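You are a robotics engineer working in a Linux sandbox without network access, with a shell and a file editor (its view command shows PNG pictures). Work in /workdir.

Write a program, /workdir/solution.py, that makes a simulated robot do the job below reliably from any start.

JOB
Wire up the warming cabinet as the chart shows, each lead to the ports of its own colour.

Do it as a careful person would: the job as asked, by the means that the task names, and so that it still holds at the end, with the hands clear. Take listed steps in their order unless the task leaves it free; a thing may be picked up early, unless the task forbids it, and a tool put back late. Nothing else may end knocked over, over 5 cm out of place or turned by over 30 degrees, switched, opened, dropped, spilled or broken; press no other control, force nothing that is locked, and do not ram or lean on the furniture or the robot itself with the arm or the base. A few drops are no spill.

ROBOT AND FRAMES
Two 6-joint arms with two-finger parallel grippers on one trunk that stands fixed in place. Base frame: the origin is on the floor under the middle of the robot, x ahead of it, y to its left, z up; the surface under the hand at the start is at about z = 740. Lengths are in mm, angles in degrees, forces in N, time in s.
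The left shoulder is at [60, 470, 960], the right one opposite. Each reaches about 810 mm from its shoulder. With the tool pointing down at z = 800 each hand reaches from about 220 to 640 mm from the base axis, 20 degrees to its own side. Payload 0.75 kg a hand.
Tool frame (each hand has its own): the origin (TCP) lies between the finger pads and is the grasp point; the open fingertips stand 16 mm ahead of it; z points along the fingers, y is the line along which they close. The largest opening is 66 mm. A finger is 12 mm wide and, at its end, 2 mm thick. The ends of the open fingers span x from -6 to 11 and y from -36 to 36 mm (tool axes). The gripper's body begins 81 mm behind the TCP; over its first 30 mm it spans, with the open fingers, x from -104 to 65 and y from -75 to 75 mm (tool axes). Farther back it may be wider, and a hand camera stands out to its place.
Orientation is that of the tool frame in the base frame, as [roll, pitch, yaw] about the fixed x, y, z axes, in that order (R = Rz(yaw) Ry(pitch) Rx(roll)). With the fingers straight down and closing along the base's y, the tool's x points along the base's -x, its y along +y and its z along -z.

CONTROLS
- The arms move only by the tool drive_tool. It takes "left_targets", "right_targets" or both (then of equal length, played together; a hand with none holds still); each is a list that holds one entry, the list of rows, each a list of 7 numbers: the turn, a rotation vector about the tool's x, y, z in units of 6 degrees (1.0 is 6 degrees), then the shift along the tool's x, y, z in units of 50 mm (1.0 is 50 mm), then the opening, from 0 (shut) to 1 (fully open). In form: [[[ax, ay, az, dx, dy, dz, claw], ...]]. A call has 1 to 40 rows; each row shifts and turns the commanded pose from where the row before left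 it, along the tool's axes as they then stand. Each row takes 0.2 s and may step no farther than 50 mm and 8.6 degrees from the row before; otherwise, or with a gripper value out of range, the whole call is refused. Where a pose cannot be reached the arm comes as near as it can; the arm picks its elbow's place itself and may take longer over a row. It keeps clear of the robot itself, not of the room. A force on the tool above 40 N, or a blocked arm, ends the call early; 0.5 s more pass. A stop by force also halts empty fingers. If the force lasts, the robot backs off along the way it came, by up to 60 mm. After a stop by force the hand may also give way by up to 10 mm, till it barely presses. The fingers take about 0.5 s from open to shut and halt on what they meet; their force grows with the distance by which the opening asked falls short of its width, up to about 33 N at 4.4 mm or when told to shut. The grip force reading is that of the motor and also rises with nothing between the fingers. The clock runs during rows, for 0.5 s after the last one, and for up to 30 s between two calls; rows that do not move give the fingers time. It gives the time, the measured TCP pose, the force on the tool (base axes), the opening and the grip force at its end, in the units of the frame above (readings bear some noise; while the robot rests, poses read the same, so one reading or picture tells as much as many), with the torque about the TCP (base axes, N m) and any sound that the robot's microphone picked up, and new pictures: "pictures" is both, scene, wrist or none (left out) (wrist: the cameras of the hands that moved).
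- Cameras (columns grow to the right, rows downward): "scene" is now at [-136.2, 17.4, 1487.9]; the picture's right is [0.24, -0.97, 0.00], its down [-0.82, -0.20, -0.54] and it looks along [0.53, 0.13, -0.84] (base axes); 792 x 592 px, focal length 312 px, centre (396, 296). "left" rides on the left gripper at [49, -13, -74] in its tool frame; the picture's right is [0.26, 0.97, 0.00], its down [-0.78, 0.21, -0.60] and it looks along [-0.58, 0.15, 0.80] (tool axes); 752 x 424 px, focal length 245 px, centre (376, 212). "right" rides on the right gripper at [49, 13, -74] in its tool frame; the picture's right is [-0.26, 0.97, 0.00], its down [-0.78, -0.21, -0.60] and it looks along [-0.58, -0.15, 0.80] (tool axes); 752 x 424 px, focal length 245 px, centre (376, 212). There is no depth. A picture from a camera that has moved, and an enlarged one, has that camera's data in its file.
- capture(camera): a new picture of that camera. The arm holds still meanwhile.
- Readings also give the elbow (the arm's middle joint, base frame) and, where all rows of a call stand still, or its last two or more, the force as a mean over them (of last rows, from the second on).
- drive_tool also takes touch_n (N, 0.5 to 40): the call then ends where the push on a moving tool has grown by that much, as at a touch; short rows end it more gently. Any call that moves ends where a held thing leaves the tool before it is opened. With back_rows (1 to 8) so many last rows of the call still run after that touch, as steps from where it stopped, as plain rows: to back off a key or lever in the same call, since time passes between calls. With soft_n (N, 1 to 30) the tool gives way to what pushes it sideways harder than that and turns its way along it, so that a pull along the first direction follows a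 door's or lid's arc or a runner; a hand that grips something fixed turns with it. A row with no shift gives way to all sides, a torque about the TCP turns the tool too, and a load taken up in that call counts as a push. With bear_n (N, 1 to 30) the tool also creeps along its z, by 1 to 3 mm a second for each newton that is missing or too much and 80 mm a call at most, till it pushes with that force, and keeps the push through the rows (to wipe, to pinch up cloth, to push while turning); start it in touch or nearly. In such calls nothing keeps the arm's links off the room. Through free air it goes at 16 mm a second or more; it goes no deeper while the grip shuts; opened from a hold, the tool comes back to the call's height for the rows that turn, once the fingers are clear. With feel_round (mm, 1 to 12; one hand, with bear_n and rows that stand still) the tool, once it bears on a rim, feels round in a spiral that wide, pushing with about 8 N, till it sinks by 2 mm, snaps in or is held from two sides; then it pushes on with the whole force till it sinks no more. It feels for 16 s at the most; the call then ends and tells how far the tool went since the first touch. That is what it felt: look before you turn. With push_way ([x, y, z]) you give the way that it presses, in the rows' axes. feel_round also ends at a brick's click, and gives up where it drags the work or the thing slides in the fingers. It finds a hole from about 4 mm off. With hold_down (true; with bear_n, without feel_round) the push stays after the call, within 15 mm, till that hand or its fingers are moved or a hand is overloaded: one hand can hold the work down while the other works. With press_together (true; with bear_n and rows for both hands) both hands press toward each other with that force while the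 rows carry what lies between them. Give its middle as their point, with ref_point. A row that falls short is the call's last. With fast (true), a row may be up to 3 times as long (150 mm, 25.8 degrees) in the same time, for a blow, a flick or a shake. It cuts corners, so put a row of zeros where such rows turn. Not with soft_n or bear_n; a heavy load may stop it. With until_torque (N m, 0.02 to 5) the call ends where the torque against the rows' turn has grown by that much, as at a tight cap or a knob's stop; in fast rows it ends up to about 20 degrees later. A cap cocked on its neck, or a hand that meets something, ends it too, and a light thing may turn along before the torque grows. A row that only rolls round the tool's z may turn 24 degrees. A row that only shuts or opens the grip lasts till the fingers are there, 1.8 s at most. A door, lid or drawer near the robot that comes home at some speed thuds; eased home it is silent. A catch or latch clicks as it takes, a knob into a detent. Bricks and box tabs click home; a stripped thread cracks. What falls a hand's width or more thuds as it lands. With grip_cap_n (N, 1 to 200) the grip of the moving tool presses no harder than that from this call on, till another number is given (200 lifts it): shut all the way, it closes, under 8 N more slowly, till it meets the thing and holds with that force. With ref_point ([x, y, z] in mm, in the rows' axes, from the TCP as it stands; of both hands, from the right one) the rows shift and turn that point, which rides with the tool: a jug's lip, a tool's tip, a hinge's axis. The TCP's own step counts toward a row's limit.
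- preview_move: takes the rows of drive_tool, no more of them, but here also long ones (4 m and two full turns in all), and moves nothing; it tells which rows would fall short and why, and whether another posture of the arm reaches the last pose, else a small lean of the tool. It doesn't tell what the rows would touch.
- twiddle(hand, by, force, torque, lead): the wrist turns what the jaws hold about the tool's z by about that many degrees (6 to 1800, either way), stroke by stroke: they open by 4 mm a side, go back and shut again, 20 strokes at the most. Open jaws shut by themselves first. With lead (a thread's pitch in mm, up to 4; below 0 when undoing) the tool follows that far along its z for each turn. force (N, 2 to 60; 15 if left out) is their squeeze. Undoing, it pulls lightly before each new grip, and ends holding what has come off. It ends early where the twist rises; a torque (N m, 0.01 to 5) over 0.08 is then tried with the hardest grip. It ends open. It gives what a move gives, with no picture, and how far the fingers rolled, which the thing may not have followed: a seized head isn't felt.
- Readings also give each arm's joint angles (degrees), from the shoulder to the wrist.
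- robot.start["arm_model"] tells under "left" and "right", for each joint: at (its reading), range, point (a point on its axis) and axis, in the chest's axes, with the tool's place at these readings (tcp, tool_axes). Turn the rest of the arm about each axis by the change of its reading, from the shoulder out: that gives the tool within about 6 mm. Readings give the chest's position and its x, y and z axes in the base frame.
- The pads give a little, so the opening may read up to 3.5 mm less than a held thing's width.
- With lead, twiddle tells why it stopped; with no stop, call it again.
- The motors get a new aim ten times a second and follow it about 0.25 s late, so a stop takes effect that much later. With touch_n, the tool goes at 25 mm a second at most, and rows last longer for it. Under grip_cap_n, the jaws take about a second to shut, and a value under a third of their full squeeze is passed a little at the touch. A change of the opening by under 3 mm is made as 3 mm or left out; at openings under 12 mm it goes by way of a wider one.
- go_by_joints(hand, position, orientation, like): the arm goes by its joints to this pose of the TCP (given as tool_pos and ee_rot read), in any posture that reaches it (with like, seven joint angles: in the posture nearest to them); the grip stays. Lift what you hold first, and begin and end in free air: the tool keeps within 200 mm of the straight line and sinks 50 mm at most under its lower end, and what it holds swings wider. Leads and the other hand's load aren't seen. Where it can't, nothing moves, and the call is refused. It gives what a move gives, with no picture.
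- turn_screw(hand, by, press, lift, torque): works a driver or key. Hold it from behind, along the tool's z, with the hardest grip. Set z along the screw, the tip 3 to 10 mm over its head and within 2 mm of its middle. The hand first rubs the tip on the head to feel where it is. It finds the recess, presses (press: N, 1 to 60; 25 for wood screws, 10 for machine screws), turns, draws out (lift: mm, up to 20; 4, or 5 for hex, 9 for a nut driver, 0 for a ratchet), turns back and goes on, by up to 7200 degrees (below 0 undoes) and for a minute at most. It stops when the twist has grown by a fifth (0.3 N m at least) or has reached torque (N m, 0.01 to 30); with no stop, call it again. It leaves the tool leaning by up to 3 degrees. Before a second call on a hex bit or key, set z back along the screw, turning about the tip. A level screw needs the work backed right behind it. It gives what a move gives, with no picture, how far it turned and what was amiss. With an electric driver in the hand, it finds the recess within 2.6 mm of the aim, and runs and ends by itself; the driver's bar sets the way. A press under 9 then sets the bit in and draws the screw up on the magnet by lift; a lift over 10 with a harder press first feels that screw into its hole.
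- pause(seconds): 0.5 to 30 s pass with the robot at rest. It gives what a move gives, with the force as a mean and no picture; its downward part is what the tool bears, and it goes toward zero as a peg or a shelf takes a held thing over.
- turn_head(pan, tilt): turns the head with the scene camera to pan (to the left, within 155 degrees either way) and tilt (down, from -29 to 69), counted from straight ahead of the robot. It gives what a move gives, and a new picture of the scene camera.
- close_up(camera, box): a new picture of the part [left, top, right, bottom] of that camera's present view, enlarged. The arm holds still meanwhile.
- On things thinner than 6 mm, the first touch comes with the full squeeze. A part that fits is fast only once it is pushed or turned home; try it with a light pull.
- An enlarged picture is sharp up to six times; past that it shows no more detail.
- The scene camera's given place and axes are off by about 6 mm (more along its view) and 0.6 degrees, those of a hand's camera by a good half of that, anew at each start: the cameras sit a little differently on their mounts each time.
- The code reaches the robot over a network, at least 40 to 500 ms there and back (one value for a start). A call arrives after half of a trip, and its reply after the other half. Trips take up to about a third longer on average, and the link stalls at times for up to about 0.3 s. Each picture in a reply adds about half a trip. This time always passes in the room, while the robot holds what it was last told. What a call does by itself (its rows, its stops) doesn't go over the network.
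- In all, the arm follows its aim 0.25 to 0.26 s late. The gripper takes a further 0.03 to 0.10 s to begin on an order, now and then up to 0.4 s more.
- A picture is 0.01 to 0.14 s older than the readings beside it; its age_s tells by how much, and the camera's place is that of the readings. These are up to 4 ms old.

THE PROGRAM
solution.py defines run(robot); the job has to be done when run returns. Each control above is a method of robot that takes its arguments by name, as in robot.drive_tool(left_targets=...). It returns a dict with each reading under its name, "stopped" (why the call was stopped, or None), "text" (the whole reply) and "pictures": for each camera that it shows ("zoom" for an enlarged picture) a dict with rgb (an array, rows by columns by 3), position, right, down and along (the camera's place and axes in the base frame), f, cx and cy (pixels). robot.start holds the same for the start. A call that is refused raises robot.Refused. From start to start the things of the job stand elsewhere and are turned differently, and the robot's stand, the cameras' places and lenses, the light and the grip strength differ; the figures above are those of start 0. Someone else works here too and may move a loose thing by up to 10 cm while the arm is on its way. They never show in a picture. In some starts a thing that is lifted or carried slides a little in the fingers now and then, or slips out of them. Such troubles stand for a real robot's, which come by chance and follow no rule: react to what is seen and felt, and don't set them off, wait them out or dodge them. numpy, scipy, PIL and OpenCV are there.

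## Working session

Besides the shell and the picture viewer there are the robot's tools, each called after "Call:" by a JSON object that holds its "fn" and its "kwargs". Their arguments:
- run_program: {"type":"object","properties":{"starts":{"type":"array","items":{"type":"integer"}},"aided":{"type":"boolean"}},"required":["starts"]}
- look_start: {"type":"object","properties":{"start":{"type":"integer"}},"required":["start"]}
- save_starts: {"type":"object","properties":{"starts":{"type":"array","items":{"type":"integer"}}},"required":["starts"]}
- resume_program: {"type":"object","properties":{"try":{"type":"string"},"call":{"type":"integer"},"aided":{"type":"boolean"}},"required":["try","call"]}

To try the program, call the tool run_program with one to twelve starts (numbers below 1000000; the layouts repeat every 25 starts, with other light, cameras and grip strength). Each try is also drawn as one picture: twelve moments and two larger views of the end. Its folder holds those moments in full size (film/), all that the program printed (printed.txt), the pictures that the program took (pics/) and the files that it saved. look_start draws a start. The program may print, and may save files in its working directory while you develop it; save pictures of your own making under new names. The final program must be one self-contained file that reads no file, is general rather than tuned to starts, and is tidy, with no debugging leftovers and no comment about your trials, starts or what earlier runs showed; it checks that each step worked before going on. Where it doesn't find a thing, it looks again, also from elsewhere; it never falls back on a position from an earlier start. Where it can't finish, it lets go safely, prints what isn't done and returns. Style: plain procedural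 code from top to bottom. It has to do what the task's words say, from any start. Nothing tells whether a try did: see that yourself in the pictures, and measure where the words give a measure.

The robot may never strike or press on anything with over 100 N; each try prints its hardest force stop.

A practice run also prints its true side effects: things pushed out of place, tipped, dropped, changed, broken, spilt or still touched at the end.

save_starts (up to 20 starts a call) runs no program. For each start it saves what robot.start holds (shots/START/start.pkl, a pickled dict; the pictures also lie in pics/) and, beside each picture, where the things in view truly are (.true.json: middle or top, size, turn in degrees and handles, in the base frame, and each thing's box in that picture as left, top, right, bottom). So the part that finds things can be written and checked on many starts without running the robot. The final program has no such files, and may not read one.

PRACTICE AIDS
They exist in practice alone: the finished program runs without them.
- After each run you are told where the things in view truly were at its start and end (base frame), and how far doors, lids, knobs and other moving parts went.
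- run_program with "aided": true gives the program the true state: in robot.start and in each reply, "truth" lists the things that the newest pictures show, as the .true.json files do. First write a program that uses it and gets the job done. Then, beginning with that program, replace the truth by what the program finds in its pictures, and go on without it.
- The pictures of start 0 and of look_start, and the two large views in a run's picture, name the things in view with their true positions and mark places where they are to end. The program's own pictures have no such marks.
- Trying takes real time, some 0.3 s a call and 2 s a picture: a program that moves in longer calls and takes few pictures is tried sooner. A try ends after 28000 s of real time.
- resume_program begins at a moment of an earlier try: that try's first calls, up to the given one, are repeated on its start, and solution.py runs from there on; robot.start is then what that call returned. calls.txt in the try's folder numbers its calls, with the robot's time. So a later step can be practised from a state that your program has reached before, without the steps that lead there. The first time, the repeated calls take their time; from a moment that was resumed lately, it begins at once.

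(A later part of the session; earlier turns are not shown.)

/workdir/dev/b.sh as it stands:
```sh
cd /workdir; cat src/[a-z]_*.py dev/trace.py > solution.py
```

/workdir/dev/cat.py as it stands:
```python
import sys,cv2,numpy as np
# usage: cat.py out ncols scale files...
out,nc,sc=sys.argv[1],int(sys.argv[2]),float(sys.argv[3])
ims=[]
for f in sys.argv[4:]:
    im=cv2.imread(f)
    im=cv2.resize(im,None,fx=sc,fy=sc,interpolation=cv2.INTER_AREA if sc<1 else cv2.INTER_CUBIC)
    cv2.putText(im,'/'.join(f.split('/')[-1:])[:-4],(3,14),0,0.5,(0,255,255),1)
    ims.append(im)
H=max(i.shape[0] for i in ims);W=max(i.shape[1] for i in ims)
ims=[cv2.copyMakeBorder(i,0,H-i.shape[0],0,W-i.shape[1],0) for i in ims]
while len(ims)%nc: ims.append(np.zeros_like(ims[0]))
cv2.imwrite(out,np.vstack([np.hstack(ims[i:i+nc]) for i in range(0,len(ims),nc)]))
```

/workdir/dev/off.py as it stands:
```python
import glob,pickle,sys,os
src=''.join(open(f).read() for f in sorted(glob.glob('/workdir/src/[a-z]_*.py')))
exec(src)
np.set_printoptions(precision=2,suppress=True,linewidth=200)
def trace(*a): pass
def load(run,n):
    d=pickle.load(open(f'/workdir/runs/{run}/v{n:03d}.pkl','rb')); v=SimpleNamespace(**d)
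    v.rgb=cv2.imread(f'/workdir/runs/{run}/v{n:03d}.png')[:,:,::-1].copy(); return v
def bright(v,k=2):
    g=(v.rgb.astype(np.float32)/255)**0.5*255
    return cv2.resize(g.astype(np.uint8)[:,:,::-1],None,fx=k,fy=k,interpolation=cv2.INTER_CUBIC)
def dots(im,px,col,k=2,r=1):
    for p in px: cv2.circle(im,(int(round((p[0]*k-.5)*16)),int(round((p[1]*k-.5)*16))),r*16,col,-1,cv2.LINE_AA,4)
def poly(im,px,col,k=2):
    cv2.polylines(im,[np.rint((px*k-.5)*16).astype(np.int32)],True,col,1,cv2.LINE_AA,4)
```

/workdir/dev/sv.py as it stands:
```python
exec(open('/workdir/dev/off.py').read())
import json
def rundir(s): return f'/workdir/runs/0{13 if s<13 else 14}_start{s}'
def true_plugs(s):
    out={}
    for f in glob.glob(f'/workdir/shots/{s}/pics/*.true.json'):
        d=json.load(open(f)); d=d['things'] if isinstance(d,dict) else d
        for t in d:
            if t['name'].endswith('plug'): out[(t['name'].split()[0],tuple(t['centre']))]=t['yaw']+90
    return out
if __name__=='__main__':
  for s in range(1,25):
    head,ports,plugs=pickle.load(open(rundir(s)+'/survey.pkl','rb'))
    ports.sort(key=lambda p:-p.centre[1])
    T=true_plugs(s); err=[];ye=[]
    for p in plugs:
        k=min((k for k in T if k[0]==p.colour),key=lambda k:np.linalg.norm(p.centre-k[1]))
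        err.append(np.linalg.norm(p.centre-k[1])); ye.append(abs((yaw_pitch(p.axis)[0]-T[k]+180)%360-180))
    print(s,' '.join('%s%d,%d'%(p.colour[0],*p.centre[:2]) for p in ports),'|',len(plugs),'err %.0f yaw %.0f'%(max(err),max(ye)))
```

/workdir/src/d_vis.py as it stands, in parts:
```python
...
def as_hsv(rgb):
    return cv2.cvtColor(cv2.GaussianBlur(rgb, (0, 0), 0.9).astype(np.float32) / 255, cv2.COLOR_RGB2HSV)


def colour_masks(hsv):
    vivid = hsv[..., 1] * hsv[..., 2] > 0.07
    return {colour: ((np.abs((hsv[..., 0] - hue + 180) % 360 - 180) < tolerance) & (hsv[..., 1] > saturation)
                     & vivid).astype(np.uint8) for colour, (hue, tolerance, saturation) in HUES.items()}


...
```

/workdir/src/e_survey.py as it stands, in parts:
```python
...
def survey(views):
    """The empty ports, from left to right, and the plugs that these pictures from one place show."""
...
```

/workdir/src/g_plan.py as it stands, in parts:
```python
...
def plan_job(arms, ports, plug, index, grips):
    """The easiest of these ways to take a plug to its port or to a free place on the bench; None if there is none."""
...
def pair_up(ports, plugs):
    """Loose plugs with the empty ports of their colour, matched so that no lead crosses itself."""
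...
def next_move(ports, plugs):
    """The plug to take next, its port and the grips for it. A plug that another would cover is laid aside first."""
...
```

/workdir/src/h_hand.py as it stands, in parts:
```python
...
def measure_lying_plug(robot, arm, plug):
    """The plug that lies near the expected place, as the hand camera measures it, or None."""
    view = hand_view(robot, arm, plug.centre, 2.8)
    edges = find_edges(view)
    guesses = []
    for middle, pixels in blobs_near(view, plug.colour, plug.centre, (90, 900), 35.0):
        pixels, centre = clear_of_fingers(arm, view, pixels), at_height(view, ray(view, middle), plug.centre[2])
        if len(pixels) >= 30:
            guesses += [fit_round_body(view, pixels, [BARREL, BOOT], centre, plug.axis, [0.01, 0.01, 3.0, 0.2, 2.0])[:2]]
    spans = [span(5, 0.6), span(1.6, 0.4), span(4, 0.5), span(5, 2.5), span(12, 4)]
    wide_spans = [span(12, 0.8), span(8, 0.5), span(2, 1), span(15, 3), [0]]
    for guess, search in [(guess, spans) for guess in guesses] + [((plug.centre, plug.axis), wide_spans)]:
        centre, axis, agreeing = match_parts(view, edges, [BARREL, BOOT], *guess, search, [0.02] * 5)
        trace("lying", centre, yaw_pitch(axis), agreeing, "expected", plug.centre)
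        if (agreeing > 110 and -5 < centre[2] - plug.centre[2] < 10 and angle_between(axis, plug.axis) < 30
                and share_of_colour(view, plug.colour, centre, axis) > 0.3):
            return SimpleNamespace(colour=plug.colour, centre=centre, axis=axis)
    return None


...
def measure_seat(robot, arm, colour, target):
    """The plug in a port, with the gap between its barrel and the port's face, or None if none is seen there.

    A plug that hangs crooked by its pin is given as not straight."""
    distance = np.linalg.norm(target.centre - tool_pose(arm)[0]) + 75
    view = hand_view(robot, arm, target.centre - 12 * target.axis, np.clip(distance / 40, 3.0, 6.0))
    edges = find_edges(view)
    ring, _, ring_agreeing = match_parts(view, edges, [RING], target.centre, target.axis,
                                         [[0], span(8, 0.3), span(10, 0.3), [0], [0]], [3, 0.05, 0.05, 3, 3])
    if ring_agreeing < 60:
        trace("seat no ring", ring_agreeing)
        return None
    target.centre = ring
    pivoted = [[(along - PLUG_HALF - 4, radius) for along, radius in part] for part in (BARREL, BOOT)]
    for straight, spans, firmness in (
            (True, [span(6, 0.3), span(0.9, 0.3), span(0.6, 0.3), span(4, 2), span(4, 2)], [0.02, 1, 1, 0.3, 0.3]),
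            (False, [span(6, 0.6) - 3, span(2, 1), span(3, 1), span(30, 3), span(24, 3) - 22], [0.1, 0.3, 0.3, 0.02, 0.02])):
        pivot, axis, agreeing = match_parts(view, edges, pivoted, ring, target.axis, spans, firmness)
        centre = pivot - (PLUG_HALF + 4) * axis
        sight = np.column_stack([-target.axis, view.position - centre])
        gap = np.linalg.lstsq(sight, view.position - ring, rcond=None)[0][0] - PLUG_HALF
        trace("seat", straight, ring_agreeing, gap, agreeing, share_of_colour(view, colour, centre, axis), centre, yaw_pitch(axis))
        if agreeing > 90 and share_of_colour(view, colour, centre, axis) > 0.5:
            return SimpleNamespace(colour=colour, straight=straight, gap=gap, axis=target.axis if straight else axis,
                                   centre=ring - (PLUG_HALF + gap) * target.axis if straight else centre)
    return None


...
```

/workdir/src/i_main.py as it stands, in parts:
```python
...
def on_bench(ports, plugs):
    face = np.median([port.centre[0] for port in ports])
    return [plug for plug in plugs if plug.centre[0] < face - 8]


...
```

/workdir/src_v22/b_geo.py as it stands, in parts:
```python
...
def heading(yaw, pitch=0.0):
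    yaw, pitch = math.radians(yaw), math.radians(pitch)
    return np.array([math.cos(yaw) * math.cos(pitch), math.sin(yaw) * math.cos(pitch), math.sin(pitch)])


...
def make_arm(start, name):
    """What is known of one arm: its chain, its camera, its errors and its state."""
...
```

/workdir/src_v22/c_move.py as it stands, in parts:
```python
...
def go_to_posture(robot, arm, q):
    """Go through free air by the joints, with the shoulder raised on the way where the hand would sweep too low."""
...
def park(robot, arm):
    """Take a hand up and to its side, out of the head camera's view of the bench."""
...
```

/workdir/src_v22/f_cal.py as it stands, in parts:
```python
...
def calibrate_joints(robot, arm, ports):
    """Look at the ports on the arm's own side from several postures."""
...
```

```bash
cd /workdir && sed -i 's/if agreeing > 90 and share_of_colour(view, colour, centre, axis) > 0.5:/if agreeing > 115 and share_of_colour(view, colour, centre, axis) > 0.5:/; s/share_of_colour(view, plug.colour, centre, axis) > 0.3/share_of_colour(view, plug.colour, centre, axis) > 0.4/' src/h_hand.py && ls runs/013_start1 runs/014_start13 | head -30; cat > dev/dry.py <<'EOF'
exec(open("/workdir/dev/sv.py").read().split("if __name__")[0])
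from multiprocessing import Pool
import time
log=[]
def trace(*a):
    if a[0].startswith('   #'): log.append(a[0].strip()+str(np.round(a[1:])))
def swing(robot,arm,q): arm.q=arm.aim=q; return True
def drive(robot,arm,aims,rest=1):
    if len(aims): arm.q=arm.aim=aims[-1]
    return True
def hand_view(*a): return None
def sight_ports(*a): return [1]
def fit_joint_offsets(arm,ports):
    arm.ports={i:np.append(p.centre,0) for i,p in enumerate(ports)}; arm.face=np.median([p.centre[0] for p in ports])
def one(s):
    t=time.time()
    start=pickle.load(open(f'/workdir/shots/{s}/start.pkl','rb'))
    head,ports,plugs=pickle.load(open(rundir(s)+'/survey.pkl','rb')); ports.sort(key=lambda p:-p.centre[1])
    for p in ports: p.filled=False; p.tries=[]
    m=sorted(glob.glob(f'/workdir/runs/0[12]*_start{s}/map01.jpg'))
    col=sum(colour_masks(as_hsv(cv2.imread(m[-1])[:,:,::-1].copy())).values())
    for p in plugs: p.coloured=col; p.clutter=getattr(p,'clutter',0)
    arms=[make_arm(start,n) for n in ('left','right')]
    log.clear()
    for arm in arms: park(None,arm)
    for arm in arms: calibrate_joints(None,arm,ports)
    plugs=on_bench(ports,plugs)
    while pair_up(ports,plugs):
        plug,i,grips=next_move(ports,plugs)
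        plan=plan_job(arms,ports,plug,i,grips); ports[i].tries.append(plan)
        if not plan: log.append('%s%d:NOPLAN'%(plug.colour[0],i)); continue
        g=plan.grip
        log.append('%s%d:%s%.0f'%(plug.colour[0],i,plan.arm.name[0],plan.cost)+('' if g.tilt==30 and g.skew==0 else '(t%d s%d)'%(g.tilt,g.skew))+('' if g.to_port else ' BENCH%s[%d,%d>%d,%d]'%('!' if len(grips)<100 else '',*(plug.centre-ports[i].centre)[:2],*(plan.target.centre-ports[i].centre)[:2]))+('' if go_to_posture(None,plan.arm,plan.q) else '!!'))
        park(None,plan.arm)
        if g.to_port: ports[i].filled=True; plugs=[p for p in plugs if p is not plug]
        else: plug.centre=plan.target.centre-[24,0,0]; plug.axis=heading(0)
    return '%d %s %.0fs'%(s,' '.join(log),time.time()-t)
if __name__=='__main__':
    with Pool(2) as P:
        for r in P.imap(one,[int(a) for a in sys.argv[1:]] or range(1,25)): print(r,flush=True)
EOF
time python dev/dry.py
```

```text
runs/013_start1:
calls.txt
film
film.png
map.png
pics
printed.txt
solution.py
survey.pkl

runs/014_start13:
calls.txt
film
film.png
map.png
pics
printed.txt
solution.py
survey.pkl
1 g4:l2 b3:l0 b6:r0 o5:r0 r1:l3(t30 s15) o2:l0 r0:l5(t45 s0) 5s
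2 b6:r2(t40 s0) g4:r1 r1:l0 o5:r0 r0:l1 b3:l1 o2:l0 3s
3 r0:l2(t40 s0) g4:l2 b3:l1 o2:l0 r1:l0 b6:r1 o5:r1 3s
4 b6:r3(t45 s0) g4:r2 r0:l0 b3:r2 o2:l1 r1:l0 o5:r0 3s
5 r0:l2(t40 s0) g4:l2 b3:l1 o2:l0 r1:l0 o5:r0 b6:r0 3s
6 r0:l3(t25 s0) g4:r0 b3:r1 o2:r2 r1:l2 b6:r2 o5:r3(t45 s0) 4s
7 g4:l2 b3:l1 o2:l0 r1:l0 r0:l1 b6:r0 o5:r0 3s
8 g4:l3 r0:l1 o2:l1 b3:l2 r1:l0 b6:r1 o5:r2(t35 s0) 4s
9 g4:l2 r1:l0 r0:l3(t35 s0) b6:r0 o5:r3(t45 s0) b3:l1 o2:l0 3s
10 g4:r1 b3:l1 b6:r1 o5:r0 r1:l0 o2:l0 r0:l4(t30 s15) 4s
11 r0:l0 g4:r1 b3:l1 o2:l0 r1:l0 b6:r1 o5:r0 2s
12 g4:r1 r0:l0 b3:l3 r1:l1 o2:l2 b6:r1 o5:r6(t40 s-15) 5s
13 g4:r1 b6:r1 r0:l4(t30 s15) o5:r1 b3:l3 o2:l2 r1:l1 6s
14 r0:l1 g4:r0 b3:r2 o2:l1 r1:l0 o5:r11(t40 s0) BENCH![-31,-76>-45,20] b6:r1 o5:r1 3s
15 g4:l2 b3:l1 o2:l0 r1:l0 r0:l1 b6:r0 o5:r0 2s
16 r0:l4(t45 s0) g4:l1 b3:l0 o2:l0 r1:l0 o5:r0 b6:r1 3s
17 g4:r0 b3:r1 o2:r1 r0:l0 r1:l1 o5:r2(t40 s0) b6:r1 3s
18 g4:r2 b3:l1 o2:l0 r1:l0 r0:l1(t35 s0) b6:r1 o5:r0 3s
19 g4:r0 r0:l1 b3:r0 o2:r1 r1:l1 b6:r5(t40 s-15) o5:r5(t40 s-15) 6s
20 g4:r0 b3:l3 o2:l2 r1:l1 r0:l4(t45 s0) b6:r1 o5:r1 4s
21 r0:l5(t35 s15) g4:r3 b6:r1 o5:r0 b3:l2 o2:l1 r1:l1 4s
22 g4:r2 b3:l2 r0:l2(t35 s0) r1:l0 o2:l1 b6:r1 o5:r3(t45 s0) 4s
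23 g4:r0 b3:r0 r1:l1 r0:l0 o2:r0 o5:r11(t50 s0) BENCH![-33,-98>-70,10] b6:r2(t40 s0) o5:r2(t35 s0) 3s
24 g4:r0 b3:r2 o2:l2 r1:l1 r0:l1 b6:r1 o5:r1 3s
real	0m42.720s
user	1m17.992s
sys	0m1.094s
```

```bash
cd /workdir && sh dev/b.sh && cat > dev/sum.py <<'EOF'
import sys,glob,re,numpy as np
def nums(l): return [float(x) for x in re.findall(r'-?\d+\.?\d*',l)]
mode=sys.argv[1]
for pat in sys.argv[2:]:
  for run in sorted(glob.glob(f'/workdir/runs/{pat}*'),key=lambda r:(r.split('/')[-1][:3],int(r.split('start')[1]))):
    try: L=open(run+'/trace.txt').read().split('\n')
    except: continue
    idx=[i for i,l in enumerate(L) if l.startswith('PLAN')]+[len(L)]
    out=[]
    for a,b in zip(idx,idx[1:]):
        B=L[a:b]; h=B[0].split()
        P=[nums(l) for l in B if l.startswith('push')]
        snap=any('snap' in l for l in B)
        nl=sum(l.startswith('line -1.5') for l in B); nh=sum(l.startswith('port') for l in B)
        res=[l for l in B if l.startswith('RESULT')]
        if mode=='push':
            if P: print(run[-10:],h[1],h[3],' '.join('%.1f/%.0f/%.0f'%(p[1],p[0],np.linalg.norm(p[4:7])) for p in P[-5:]),snap)
        else:
            ok=res and res[0].endswith('True'); bench='bench' in B[0]
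            if not ok or nh>1 or nl>3 or bench or h[5]!='0' or sum(l.startswith('lying') for l in B)>1: out.append('%s%s@%s:L%d(%s t%s s%s %s%s looks%d lines%d)'%(h[1],h[2],h[-1],a+1,h[3][0],h[4],h[5],'bench ' if bench else '','ok' if ok else 'FAIL',nh,nl))
    if mode!='push':
        ex=[l.strip()[:40] for l in L if (l.startswith('   #') and 'snap' not in l) or l.startswith('NOPLAN')]
        S=[nums(l) for l in L if l.startswith('seat True')]
        print(run.split('/')[-1],len(idx)-1,'plans;',' '.join(out[:8]),ex[:5] if ex else '','seats',len(S),'maxgap %.1f'%max([s[1] for s in S],default=0))
EOF
```

```text
(no output)
```

Call:
{"fn": "run_program", "kwargs": {"starts": [14,17,24,23,12,21]}}

```text
start 14: the program ran to its end; ended at 712 s after 468 calls; force stops 3, the hardest at 40 N; side effects: none; picture: runs/023_start14/film.png
truly, at the start (base frame, mm): red lead middle [283.0, 216.0, 743.0]; red plug middle [391.0, 278.0, 747.0], turned -100.0 degrees; red plug middle [363.0, 120.0, 747.0], turned -100.0 degrees; orange lead middle [302.0, -150.0, 742.0]; orange plug middle [399.0, 57.0, 747.0], turned -94.0 degrees; orange plug middle [411.0, -372.0, 747.0], turned -92.0 degrees; blue lead middle [305.0, -148.0, 745.0]; blue plug middle [401.0, 4.0, 747.0], turned -94.0 degrees; blue plug middle [399.0, -311.0, 747.0], turned -94.0 degrees; green lead middle [335.0, -169.0, 749.0]; green plug middle [367.0, -73.0, 747.0], turned -93.0 degrees
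truly, at the end (base frame, mm): red lead middle [335.0, 142.0, 764.0]; red plug middle [430.0, 220.0, 780.0], turned -90.0 degrees; red plug middle [430.0, 65.0, 780.0], turned -90.0 degrees; orange lead middle [292.0, -138.0, 754.0]; orange plug middle [430.0, 15.0, 780.0], turned -90.0 degrees; orange plug middle [430.0, -295.0, 780.0], turned -90.0 degrees; blue lead middle [340.0, -198.0, 757.0]; blue plug middle [430.0, -35.0, 780.0], turned -90.0 degrees; blue plug middle [429.0, -356.0, 779.0], turned -87.0 degrees; green lead middle [359.0, -171.0, 760.0]; green plug middle [431.0, -85.0, 780.0], turned -90.0 degrees
All plugs are home in the ports of their colour.

start 17: the program ran to its end; ended at 543 s after 393 calls; force stops 0; side effects: none; picture: runs/023_start17/film.png
truly, at the start (base frame, mm): red lead middle [229.0, 167.0, 743.0]; red plug middle [332.0, 236.0, 747.0], turned -96.0 degrees; red plug middle [315.0, 77.0, 747.0], turned -96.0 degrees; orange lead middle [240.0, -198.0, 743.0]; orange plug middle [343.0, 23.0, 747.0], turned -84.0 degrees; orange plug middle [359.0, -406.0, 747.0], turned -90.0 degrees; blue lead middle [264.0, -175.0, 743.0]; blue plug middle [395.0, -43.0, 747.0], turned -105.0 degrees; blue plug middle [311.0, -352.0, 747.0], turned -105.0 degrees; green lead middle [332.0, -214.0, 749.0]; green plug middle [356.0, -110.0, 747.0], turned -89.0 degrees; wiring chart middle [708.0, 57.0, 873.0], turned -91.0 degrees
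truly, at the end (base frame, mm): red lead middle [336.0, 92.0, 760.0]; red plug middle [430.0, 170.0, 780.0], turned -89.0 degrees; red plug middle [430.0, 15.0, 780.0], turned -90.0 degrees; orange lead middle [293.0, -192.0, 753.0]; orange plug middle [429.0, -35.0, 780.0], turned -91.0 degrees; orange plug middle [429.0, -345.0, 779.0], turned -89.0 degrees; blue lead middle [339.0, -245.0, 756.0]; blue plug middle [429.0, -85.0, 780.0], turned -91.0 degrees; blue plug middle [429.0, -405.0, 779.0], turned -89.0 degrees; green lead middle [359.0, -221.0, 760.0]; green plug middle [431.0, -135.0, 780.0], turned -91.0 degrees
All plugs are home in the ports of their colour.

start 24: the program ran to its end; ended at 506 s after 395 calls; force stops 0; side effects: none; picture: runs/023_start24/film.png
truly, at the start (base frame, mm): red lead middle [318.0, 174.0, 743.0]; red plug middle [358.0, 292.0, 747.0], turned -59.0 degrees; red plug middle [441.0, 155.0, 747.0], turned -59.0 degrees; orange lead middle [279.0, -156.0, 743.0]; orange plug middle [414.0, 42.0, 747.0], turned -95.0 degrees; orange plug middle [358.0, -384.0, 747.0], turned -100.0 degrees; blue lead middle [284.0, -146.0, 744.0]; blue plug middle [405.0, -5.0, 747.0], turned -101.0 degrees; blue plug middle [345.0, -321.0, 747.0], turned -102.0 degrees; green lead middle [395.0, -161.0, 749.0]; green plug middle [445.0, -63.0, 747.0], turned -90.0 degrees
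truly, at the end (base frame, mm): red lead middle [386.0, 140.0, 758.0]; red plug middle [479.0, 220.0, 779.0], turned -90.0 degrees; red plug middle [479.0, 65.0, 780.0], turned -89.0 degrees; orange lead middle [366.0, -177.0, 756.0]; orange plug middle [479.0, 15.0, 780.0], turned -91.0 degrees; orange plug middle [479.0, -295.0, 780.0], turned -90.0 degrees; blue lead middle [388.0, -193.0, 757.0]; blue plug middle [480.0, -35.0, 780.0], turned -90.0 degrees; blue plug middle [479.0, -355.0, 779.0], turned -90.0 degrees; green lead middle [409.0, -169.0, 759.0]; green plug middle [482.0, -85.0, 780.0], turned -91.0 degrees
All plugs are home in the ports of their colour.

start 23: the program ran to its end; ended at 576 s after 431 calls; force stops 0; side effects: none; picture: runs/023_start23/film.png
truly, at the start (base frame, mm): red lead middle [278.0, 151.0, 743.0]; red plug middle [354.0, 250.0, 747.0], turned -78.0 degrees; red plug middle [388.0, 94.0, 747.0], turned -78.0 degrees; orange lead middle [257.0, -257.0, 742.0]; orange plug middle [314.0, -23.0, 747.0], turned -77.0 degrees; orange plug middle [409.0, -443.0, 747.0], turned -77.0 degrees; blue lead middle [305.0, -205.0, 743.0]; blue plug middle [394.0, -43.0, 747.0], turned -89.0 degrees; blue plug middle [401.0, -363.0, 747.0], turned -89.0 degrees; green lead middle [343.0, -212.0, 749.0]; green plug middle [389.0, -116.0, 747.0], turned -93.0 degrees; wiring chart middle [707.0, 73.0, 873.0], turned -104.0 degrees
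truly, at the end (base frame, mm): red lead middle [336.0, 91.0, 760.0]; red plug middle [429.0, 170.0, 780.0], turned -89.0 degrees; red plug middle [428.0, 15.0, 780.0], turned -90.0 degrees; orange lead middle [291.0, -190.0, 754.0]; orange plug middle [429.0, -35.0, 780.0], turned -91.0 degrees; orange plug middle [430.0, -346.0, 780.0], turned -88.0 degrees; blue lead middle [339.0, -246.0, 757.0]; blue plug middle [428.0, -85.0, 780.0], turned -90.0 degrees; blue plug middle [430.0, -405.0, 780.0], turned -90.0 degrees; green lead middle [359.0, -219.0, 760.0]; green plug middle [432.0, -135.0, 780.0], turned -90.0 degrees
All plugs are home in the ports of their colour.

start 12: the program ran to its end; ended at 550 s after 389 calls; force stops 0; side effects: none; picture: runs/023_start12/film.png
truly, at the start (base frame, mm): red lead middle [285.0, 169.0, 743.0]; red plug middle [349.0, 275.0, 747.0], turned -71.0 degrees; red plug middle [400.0, 123.0, 747.0], turned -71.0 degrees; orange lead middle [284.0, -210.0, 742.0]; orange plug middle [333.0, 26.0, 747.0], turned -75.0 degrees; orange plug middle [442.0, -390.0, 747.0], turned -75.0 degrees; blue lead middle [315.0, -85.0, 743.0]; blue plug middle [450.0, 54.0, 747.0], turned -106.0 degrees; blue plug middle [360.0, -253.0, 747.0], turned -106.0 degrees; green lead middle [397.0, -154.0, 749.0]; green plug middle [446.0, -54.0, 747.0], turned -94.0 degrees
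truly, at the end (base frame, mm): red lead middle [386.0, 142.0, 761.0]; red plug middle [480.0, 220.0, 780.0], turned -90.0 degrees; red plug middle [480.0, 65.0, 780.0], turned -90.0 degrees; orange lead middle [340.0, -140.0, 754.0]; orange plug middle [478.0, 15.0, 780.0], turned -90.0 degrees; orange plug middle [479.0, -296.0, 779.0], turned -88.0 degrees; blue lead middle [390.0, -206.0, 757.0]; blue plug middle [479.0, -35.0, 780.0], turned -90.0 degrees; blue plug middle [479.0, -355.0, 779.0], turned -89.0 degrees; green lead middle [409.0, -171.0, 761.0]; green plug middle [482.0, -85.0, 780.0], turned -91.0 degrees
All plugs are home in the ports of their colour.

start 21: the program ran to its end; ended at 490 s after 394 calls; force stops 1, the hardest at 40 N; side effects: none; picture: runs/023_start21/film.png
truly, at the start (base frame, mm): red lead middle [340.0, 299.0, 743.0]; red plug middle [449.0, 357.0, 747.0], turned -102.0 degrees; red plug middle [416.0, 201.0, 747.0], turned -102.0 degrees; orange lead middle [243.0, -99.0, 739.0]; orange plug middle [375.0, 101.0, 747.0], turned -97.0 degrees; orange plug middle [322.0, -324.0, 747.0], turned -97.0 degrees; blue lead middle [324.0, -25.0, 743.0]; blue plug middle [443.0, 116.0, 747.0], turned -100.0 degrees; blue plug middle [387.0, -199.0, 747.0], turned -100.0 degrees; green lead middle [392.0, -94.0, 749.0]; green plug middle [430.0, 13.0, 747.0], turned -95.0 degrees
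truly, at the end (base frame, mm): red lead middle [387.0, 192.0, 759.0]; red plug middle [479.0, 270.0, 779.0], turned -90.0 degrees; red plug middle [480.0, 115.0, 780.0], turned -90.0 degrees; orange lead middle [362.0, -118.0, 754.0]; orange plug middle [479.0, 65.0, 780.0], turned -91.0 degrees; orange plug middle [478.0, -245.0, 780.0], turned -89.0 degrees; blue lead middle [387.0, -142.0, 757.0]; blue plug middle [479.0, 15.0, 780.0], turned -90.0 degrees; blue plug middle [478.0, -305.0, 779.0], turned -91.0 degrees; green lead middle [409.0, -120.0, 759.0]; green plug middle [482.0, -35.0, 780.0], turned -91.0 degrees
All plugs are home in the ports of their colour.
```

```bash
cd /workdir && rm -rf src_v23 && cp -r src src_v23 && python dev/sum.py s 023; grep -n -B8 -A12 "stopped" runs/023_start14/trace.txt | cut -c1-330 | head -120
```

```text
023_start12 7 plans; orange5@327:L297(r t35 s-15 ok looks1 lines1)  seats 7 maxgap 1.7
023_start14 9 plans; red0@55:L55(l t30 s0 FAIL looks3 lines5) orange5@335:L301(r t40 s0 bench ok looks0 lines0) orange5@407:L361(r t40 s-15 ok looks1 lines1) ["#91 drive_tool 127.20 ['stopped in row 3", "#93 drive_tool 130.70 ['stopped in row 6", "#94 drive_tool 132.10 ['stopped in row 3"] seats 7 maxgap 1.3
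023_start17 7 plans;   seats 7 maxgap 1.2
023_start21 7 plans; red0@55:L56(l t30 s15 ok looks1 lines1) blue3@262:L243(l t30 s0 ok looks2 lines3) ["#296 drive_tool 366.90 ['stopped in row "] seats 7 maxgap 1.4
023_start23 8 plans; orange5@269:L242(r t50 s0 bench ok looks0 lines0) blue6@300:L266(r t45 s0 ok looks3 lines5) orange5@366:L326(r t40 s15 ok looks1 lines1)  seats 7 maxgap 1.6
023_start24 7 plans; orange5@317:L290(r t30 s-15 ok looks2 lines3)  seats 7 maxgap 1.2
84-push 5.91 [ 5.11  0.02 -0.5 ] [-24.1  11.6  12.2] 12.60
85-push 7.90 [ 5.33 -0.02 -0.74] [-26.1  11.6   8.8] 12.60
86-push 10.18 [ 5.43  0.03 -0.84] [-29.1  14.3   8.6] 12.60
87-push 12.58 [ 5.94  0.16 -1.15] [-32.2  13.5   9.4] 12.60
88-push 14.57 [ 6.44  0.59 -1.36] [-32.6  12.1   8.3] 12.60
89-push 16.57 [ 7.98  0.47 -1.43] [-34.   13.9   6.9] 12.60
90-push 17.53 [10.52  0.83 -1.37] [-31.7  10.7   7.7] 12.60
91-push 17.49 [13.68  0.91 -1.1 ] [-28.9   8.5   5. ] 12.60
92:   #91 drive_tool 127.20 ['stopped in row 3 (left hand): the force on the tool passed its limit at 40 N (the readings are from after the stop); the commanded pose is now the measured one'] [[427.7, 220.9, 792.0], [44.2, 26.4, 0.0, 116.7, 120.4, -26.8, -86.7], [-1.1, 0.1, 3.4], [316.0, -474.5, 1049.7], [0.4, -19.0, 0.0, 111.6,
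93-push 16.83 [13.72 -0.11 -1.02] [-1.1  0.1  3.4] 12.60
94:   #93 drive_tool 130.70 ['stopped in row 6 (left hand): the force on the tool passed its limit at 40 N (the readings are from after the stop); the commanded pose is now the measured one'] [[425.2, 221.3, 795.7], [44.6, 25.6, 0.0, 118.0, 116.9, -26.6, -83.6], [0.7, 4.1, -4.8], [316.0, -474.5, 1049.7], [0.4, -19.0, 0.0, 111.6,
95:   #94 drive_tool 132.10 ['stopped in row 3 (left hand): the force on the tool passed its limit at 40 N (the readings are from after the stop); the commanded pose is now the measured one'] [[419.2, 221.3, 798.7], [45.5, 24.6, 0.0, 119.4, 115.0, -26.8, -81.0], [-16.1, 11.1, 8.1], [316.0, -474.5, 1049.7], [0.4, -19.0, 0.0, 111.
96-settle [-19.99  -0.26  -5.96]
97-view 18 call 95
98-held [ 6.54  0.06 13.6 ] [  0.31 -37.1 ] 165.88
99-port [434.46 223.14 781.17] [-1.4   3.42  2.72] 43.12
100-line -9.00 [5.06 0.02 5.75]
101-line -5.00 [ 5.3  -0.38  4.61]
102-line -1.50 [ 5.28 -0.34  4.15]
103-line -9.00 [-7.14 -0.05  3.36]
104-line -5.00 [-4.02 -1.24 -0.52]
105-line -1.50 [-3.44 -1.27 -2.22]
106-line -9.00 [-7.03 -3.95  1.23]
107-line -5.00 [-5.05  0.47 -0.85]
```

```bash
cd /workdir && grep -n -B12 -A12 "stopped" runs/023_start21/trace.txt | cut -c1-330
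```

```text
266-port [495.49  14.94 779.78] [-0.06  0.43 -0.47] 161.07
267-line -9.00 [-10.27   0.6   -1.2 ]
268-line -5.00 [-5.88  0.38  0.15]
269-line -1.50 [-2.36  0.08  0.11]
270-push 0.00 [-0.36  0.03  0.11] [-10.9  14.    3.2] 11.80
271-push 0.50 [ 1.54 -0.36 -0.09] [-17.2  19.1   4. ] 11.80
272-push 1.10 [ 2.62 -0.24 -0.28] [-19.5  20.8   6.2] 11.80
273-push 2.52 [ 2.7  -0.33 -0.43] [-18.7  17.2   7. ] 11.80
274-push 4.94 [ 3.88 -0.31 -0.32] [-23.9  21.4   6.3] 11.80
275-push 6.26 [ 4.15 -0.34 -0.38] [-24.4  21.6   6.8] 11.80
276-push 8.49 [ 4.25 -0.34 -0.38] [-21.   11.1   7. ] 11.80
277-push 10.89 [ 4.63 -0.27 -0.54] [-22.4  12.5   6.5] 11.80
278:   #296 drive_tool 366.90 ['stopped in row 3 (left hand): the force on the tool passed its limit at 40 N (the readings are from after the stop); the commanded pose is now the measured one'] [[474.4, 18.4, 790.7], [54.3, 54.6, 0.0, 58.3, -27.0, 53.6, 65.6], [-3.9, 4.7, 3.0], [316.1, -468.3, 1053.1], [-0.1, -19.4, 0.0, 111.3, 
279-push 13.02 [ 5.  -0.3 -0.7] [-3.9  4.7  3. ] 11.80
280-settle [ -3.37   4.42 -15.52]
281-settle [ -3.04   2.7  -11.18]
282-settle [-1.89  1.76 -8.09]
283-settle [-0.08  2.68 -3.45]
284-view 33 call 303
285-held [ 4.33  0.54 14.35] [ -1.56 -34.01] 101.45
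286-port [495.92  14.6  779.73] [ 0.43 -0.34 -0.05] 121.57
287-line -9.00 [-8.07 -2.37  3.5 ]
288-line -5.00 [-3.97 -0.11  3.01]
289-line -1.50 [-0.5  -1.24  1.22]
290-line -9.00 [-8.19 -0.18  1.93]
```

```bash
cd /workdir && sed -n 55,135p runs/023_start14/trace.txt | cut -c1-200;  sed -n 290,312p runs/023_start21/trace.txt | cut -c1-200; python dev/cat.py /tmp/a.png 2 0.8 runs/023_start14/v017.png runs/023_start14/v018.png runs/023_start14/v019.png runs/023_start21/v033.png
```

```text
PLAN red 0 left 30 0 0 3.00 1.19 [  38.8     1.58  130.45  143.03  -27.48 -123.49] port 185 [398.09 268.17 747.  ] [436.31 218.6  778.44] call 55
view 15 call 59
lying [381.62 276.81 745.76] [-10.15  -0.09] 234.36 expected [385.76 276.71 745.44]
settle [-0.83  1.53 -2.71]
settle [ 0.74  1.16 -0.72]
settle [-1.1   0.27 -0.16]
grasp 12.60 [-7.5  6.6  6.6]
carry [ 1.68 -1.32  0.7 ] [ 5.5 -4.7 -9.1]
carry [ 0.81 -0.57 -0.03] [-0.5  0.8 -6.5]
carry [-0.01 -1.3   0.31] [-0.7 -0.9 -7.9]
view 16 call 67
held [ 6.2   0.12 10.44] [  0.37 -30.93] 167.78
carry [ 0.26 -1.15 -0.16] [-7.1  8.1  3.5]
carry [-0.3  -1.76  0.93] [-6.9  9.1  3.2]
carry [ 0.36 -1.47 -0.37] [-6.2 10.1  2.9]
carry [-1.49  1.94 -1.18] [-5.7  7.8  4.6]
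carry [ 0.15 -0.17 -0.58] [ 2.1 -2.2  4.4]
settle [ 1.12 -1.12  0.22]
view 17 call 74
held [ 6.2   0.12 10.45] [  0.3  -30.93] 154.43
port [435.86 219.72 778.46] [-0.46  1.12  0.01] 157.54
line -9.00 [-10.19   0.24  -1.37]
line -5.00 [-5.68  1.1  -0.2 ]
line -1.50 [-1.99 -0.5  -0.96]
push 0.00 [ 0.36  0.13 -0.51] [-9.5  7.5  5.4] 12.60
push 0.15 [ 1.82  0.05 -0.32] [-12.8  10.1   6.4] 12.60
push 1.19 [ 3.14  0.04 -0.5 ] [-14.3   8.3   9.6] 12.60
push 2.37 [ 3.55  0.34 -0.49] [-19.    8.9   9. ] 12.60
push 4.46 [ 4.6   0.17 -0.31] [-21.3  11.7   9.6] 12.60
push 5.91 [ 5.11  0.02 -0.5 ] [-24.1  11.6  12.2] 12.60
push 7.90 [ 5.33 -0.02 -0.74] [-26.1  11.6   8.8] 12.60
push 10.18 [ 5.43  0.03 -0.84] [-29.1  14.3   8.6] 12.60
push 12.58 [ 5.94  0.16 -1.15] [-32.2  13.5   9.4] 12.60
push 14.57 [ 6.44  0.59 -1.36] [-32.6  12.1   8.3] 12.60
push 16.57 [ 7.98  0.47 -1.43] [-34.   13.9   6.9] 12.60
push 17.53 [10.52  0.83 -1.37] [-31.7  10.7   7.7] 12.60
push 17.49 [13.68  0.91 -1.1 ] [-28.9   8.5   5. ] 12.60
   #91 drive_tool 127.20 ['stopped in row 3 (left hand): the force on the tool passed its limit at 40 N (the readings are from after the stop); the commanded pose is now the measured one'] [[427.7, 22
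push 16.83 [13.72 -0.11 -1.02] [-1.1  0.1  3.4] 12.60
   #93 drive_tool 130.70 ['stopped in row 6 (left hand): the force on the tool passed its limit at 40 N (the readings are from after the stop); the commanded pose is now the measured one'] [[425.2, 22
   #94 drive_tool 132.10 ['stopped in row 3 (left hand): the force on the tool passed its limit at 40 N (the readings are from after the stop); the commanded pose is now the measured one'] [[419.2, 22
settle [-19.99  -0.26  -5.96]
view 18 call 95
held [ 6.54  0.06 13.6 ] [  0.31 -37.1 ] 165.88
port [434.46 223.14 781.17] [-1.4   3.42  2.72] 43.12
line -9.00 [5.06 0.02 5.75]
line -5.00 [ 5.3  -0.38  4.61]
line -1.50 [ 5.28 -0.34  4.15]
line -9.00 [-7.14 -0.05  3.36]
line -5.00 [-4.02 -1.24 -0.52]
line -1.50 [-3.44 -1.27 -2.22]
line -9.00 [-7.03 -3.95  1.23]
line -5.00 [-5.05  0.47 -0.85]
line -1.50 [-3.56 -0.23 -3.47]
line -9.00 [-6.24 -0.73  1.83]
line -5.00 [-5.43 -0.67 -0.29]
line -1.50 [-4.45 -0.51 -2.92]
settle [-6.96 -0.37 -4.2 ]
settle [-1.37  1.46 -1.12]
view 19 call 115
held [ 1.63  0.05 17.89] [ -0.26 -13.74] 151.41
port [439.03 223.26 785.2 ] [3.17 3.54 6.74] 45.15
RESULT red 0 False
PLAN green 4 right 30 0 0 3.00 0.42 [ 63.07  27.68  90.44 -35.58  54.94  84.3 ] port 185 [366.64 -80.2  747.  ] [449.03 -84.97 780.52] call 126
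view 20 call 130
lying [370.2  -73.07 747.03] [-2.95  0.71] 244.80 expected [371.68 -71.76 747.52]
settle [0.75 1.08 5.46]
settle [-0.17  0.57 -0.13]
settle [0.52 0.94 0.33]
grasp 12.60 [-4.9 -8.8  5.4]
carry [2.45 2.08 6.52] [ 6.   9.9 -7.3]
carry [1.63 2.78 4.89] [-1.3 -1.6 -7. ]
carry [2.31 1.4  5.45] [ 1.3 -1.6 -7.9]
view 21 call 138
held [ 6.17  0.13 10.56] [  1.18 -30.41] 158.11
carry [-1.11  0.83  2.54] [ 6.1 12.7 -4.9]
carry [1.37 0.21 2.46] [ 6.  11.8 -6.8]
carry [-0.25 -0.17  0.1 ] [0.8 2.2 3.4]
carry [ 0.48  0.58 -0.13] [-5.9 -8.2  3.6]
settle [1.08 0.38 0.11]
view 22 call 144
line -9.00 [-8.19 -0.18  1.93]
line -5.00 [-4.67 -0.08  1.84]
line -1.50 [-1.07  0.43  0.07]
push 0.00 [ 0.23  0.28 -0.53] [-11.3  16.3   2.9] 11.80
push 1.20 [ 0.91  0.8  -0.93] [-11.9  16.9   2.4] 11.80
push 3.03 [ 1.87  1.12 -0.84] [-13.5  13.8   4.2] 11.80
push 4.57 [ 2.27  1.07 -0.84] [-18.3  16.5   5.3] 11.80
push 6.66 [ 3.46  0.89 -1.09] [-21.8  19.    5.7] 11.80
push 7.98 [ 3.83  0.9  -1.14] [-24.5  20.3   6.6] 11.80
push 10.10 [ 3.92  0.92 -1.09] [-19.4  10.9   4.3] 11.80
push 12.52 [ 4.11  0.72 -1.1 ] [-20.1  10.6   4.5] 11.80
push 14.83 [ 4.79  0.93 -0.96] [-31.6  19.9   5.8] 11.80
   #320 drive_tool 398.90 ['heard: snap'] 
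push 16.65 [ 8.3   0.88 -1.15] [-28.7  15.5   2.3] 11.80
RESULT blue 3 True
PLAN red 1 left 30 0 0 3.00 0.47 [ 49.61  21.92 100.04 -34.56  56.73  93.42] port 185 [412.85 197.78 747.  ] [494.86 114.49 780.2 ] call 328
view 34 call 332
lying [418.81 191.42 747.56] [26.29  0.09] 238.99 expected [419.72 191.52 747.17]
settle [1.7  0.43 2.41]
settle [ 1.68 -1.7   4.82]
settle [2.37 0.69 1.14]
settle [-3.   -0.29 -0.39]
settle [ 0.05 -2.35  1.04]
```

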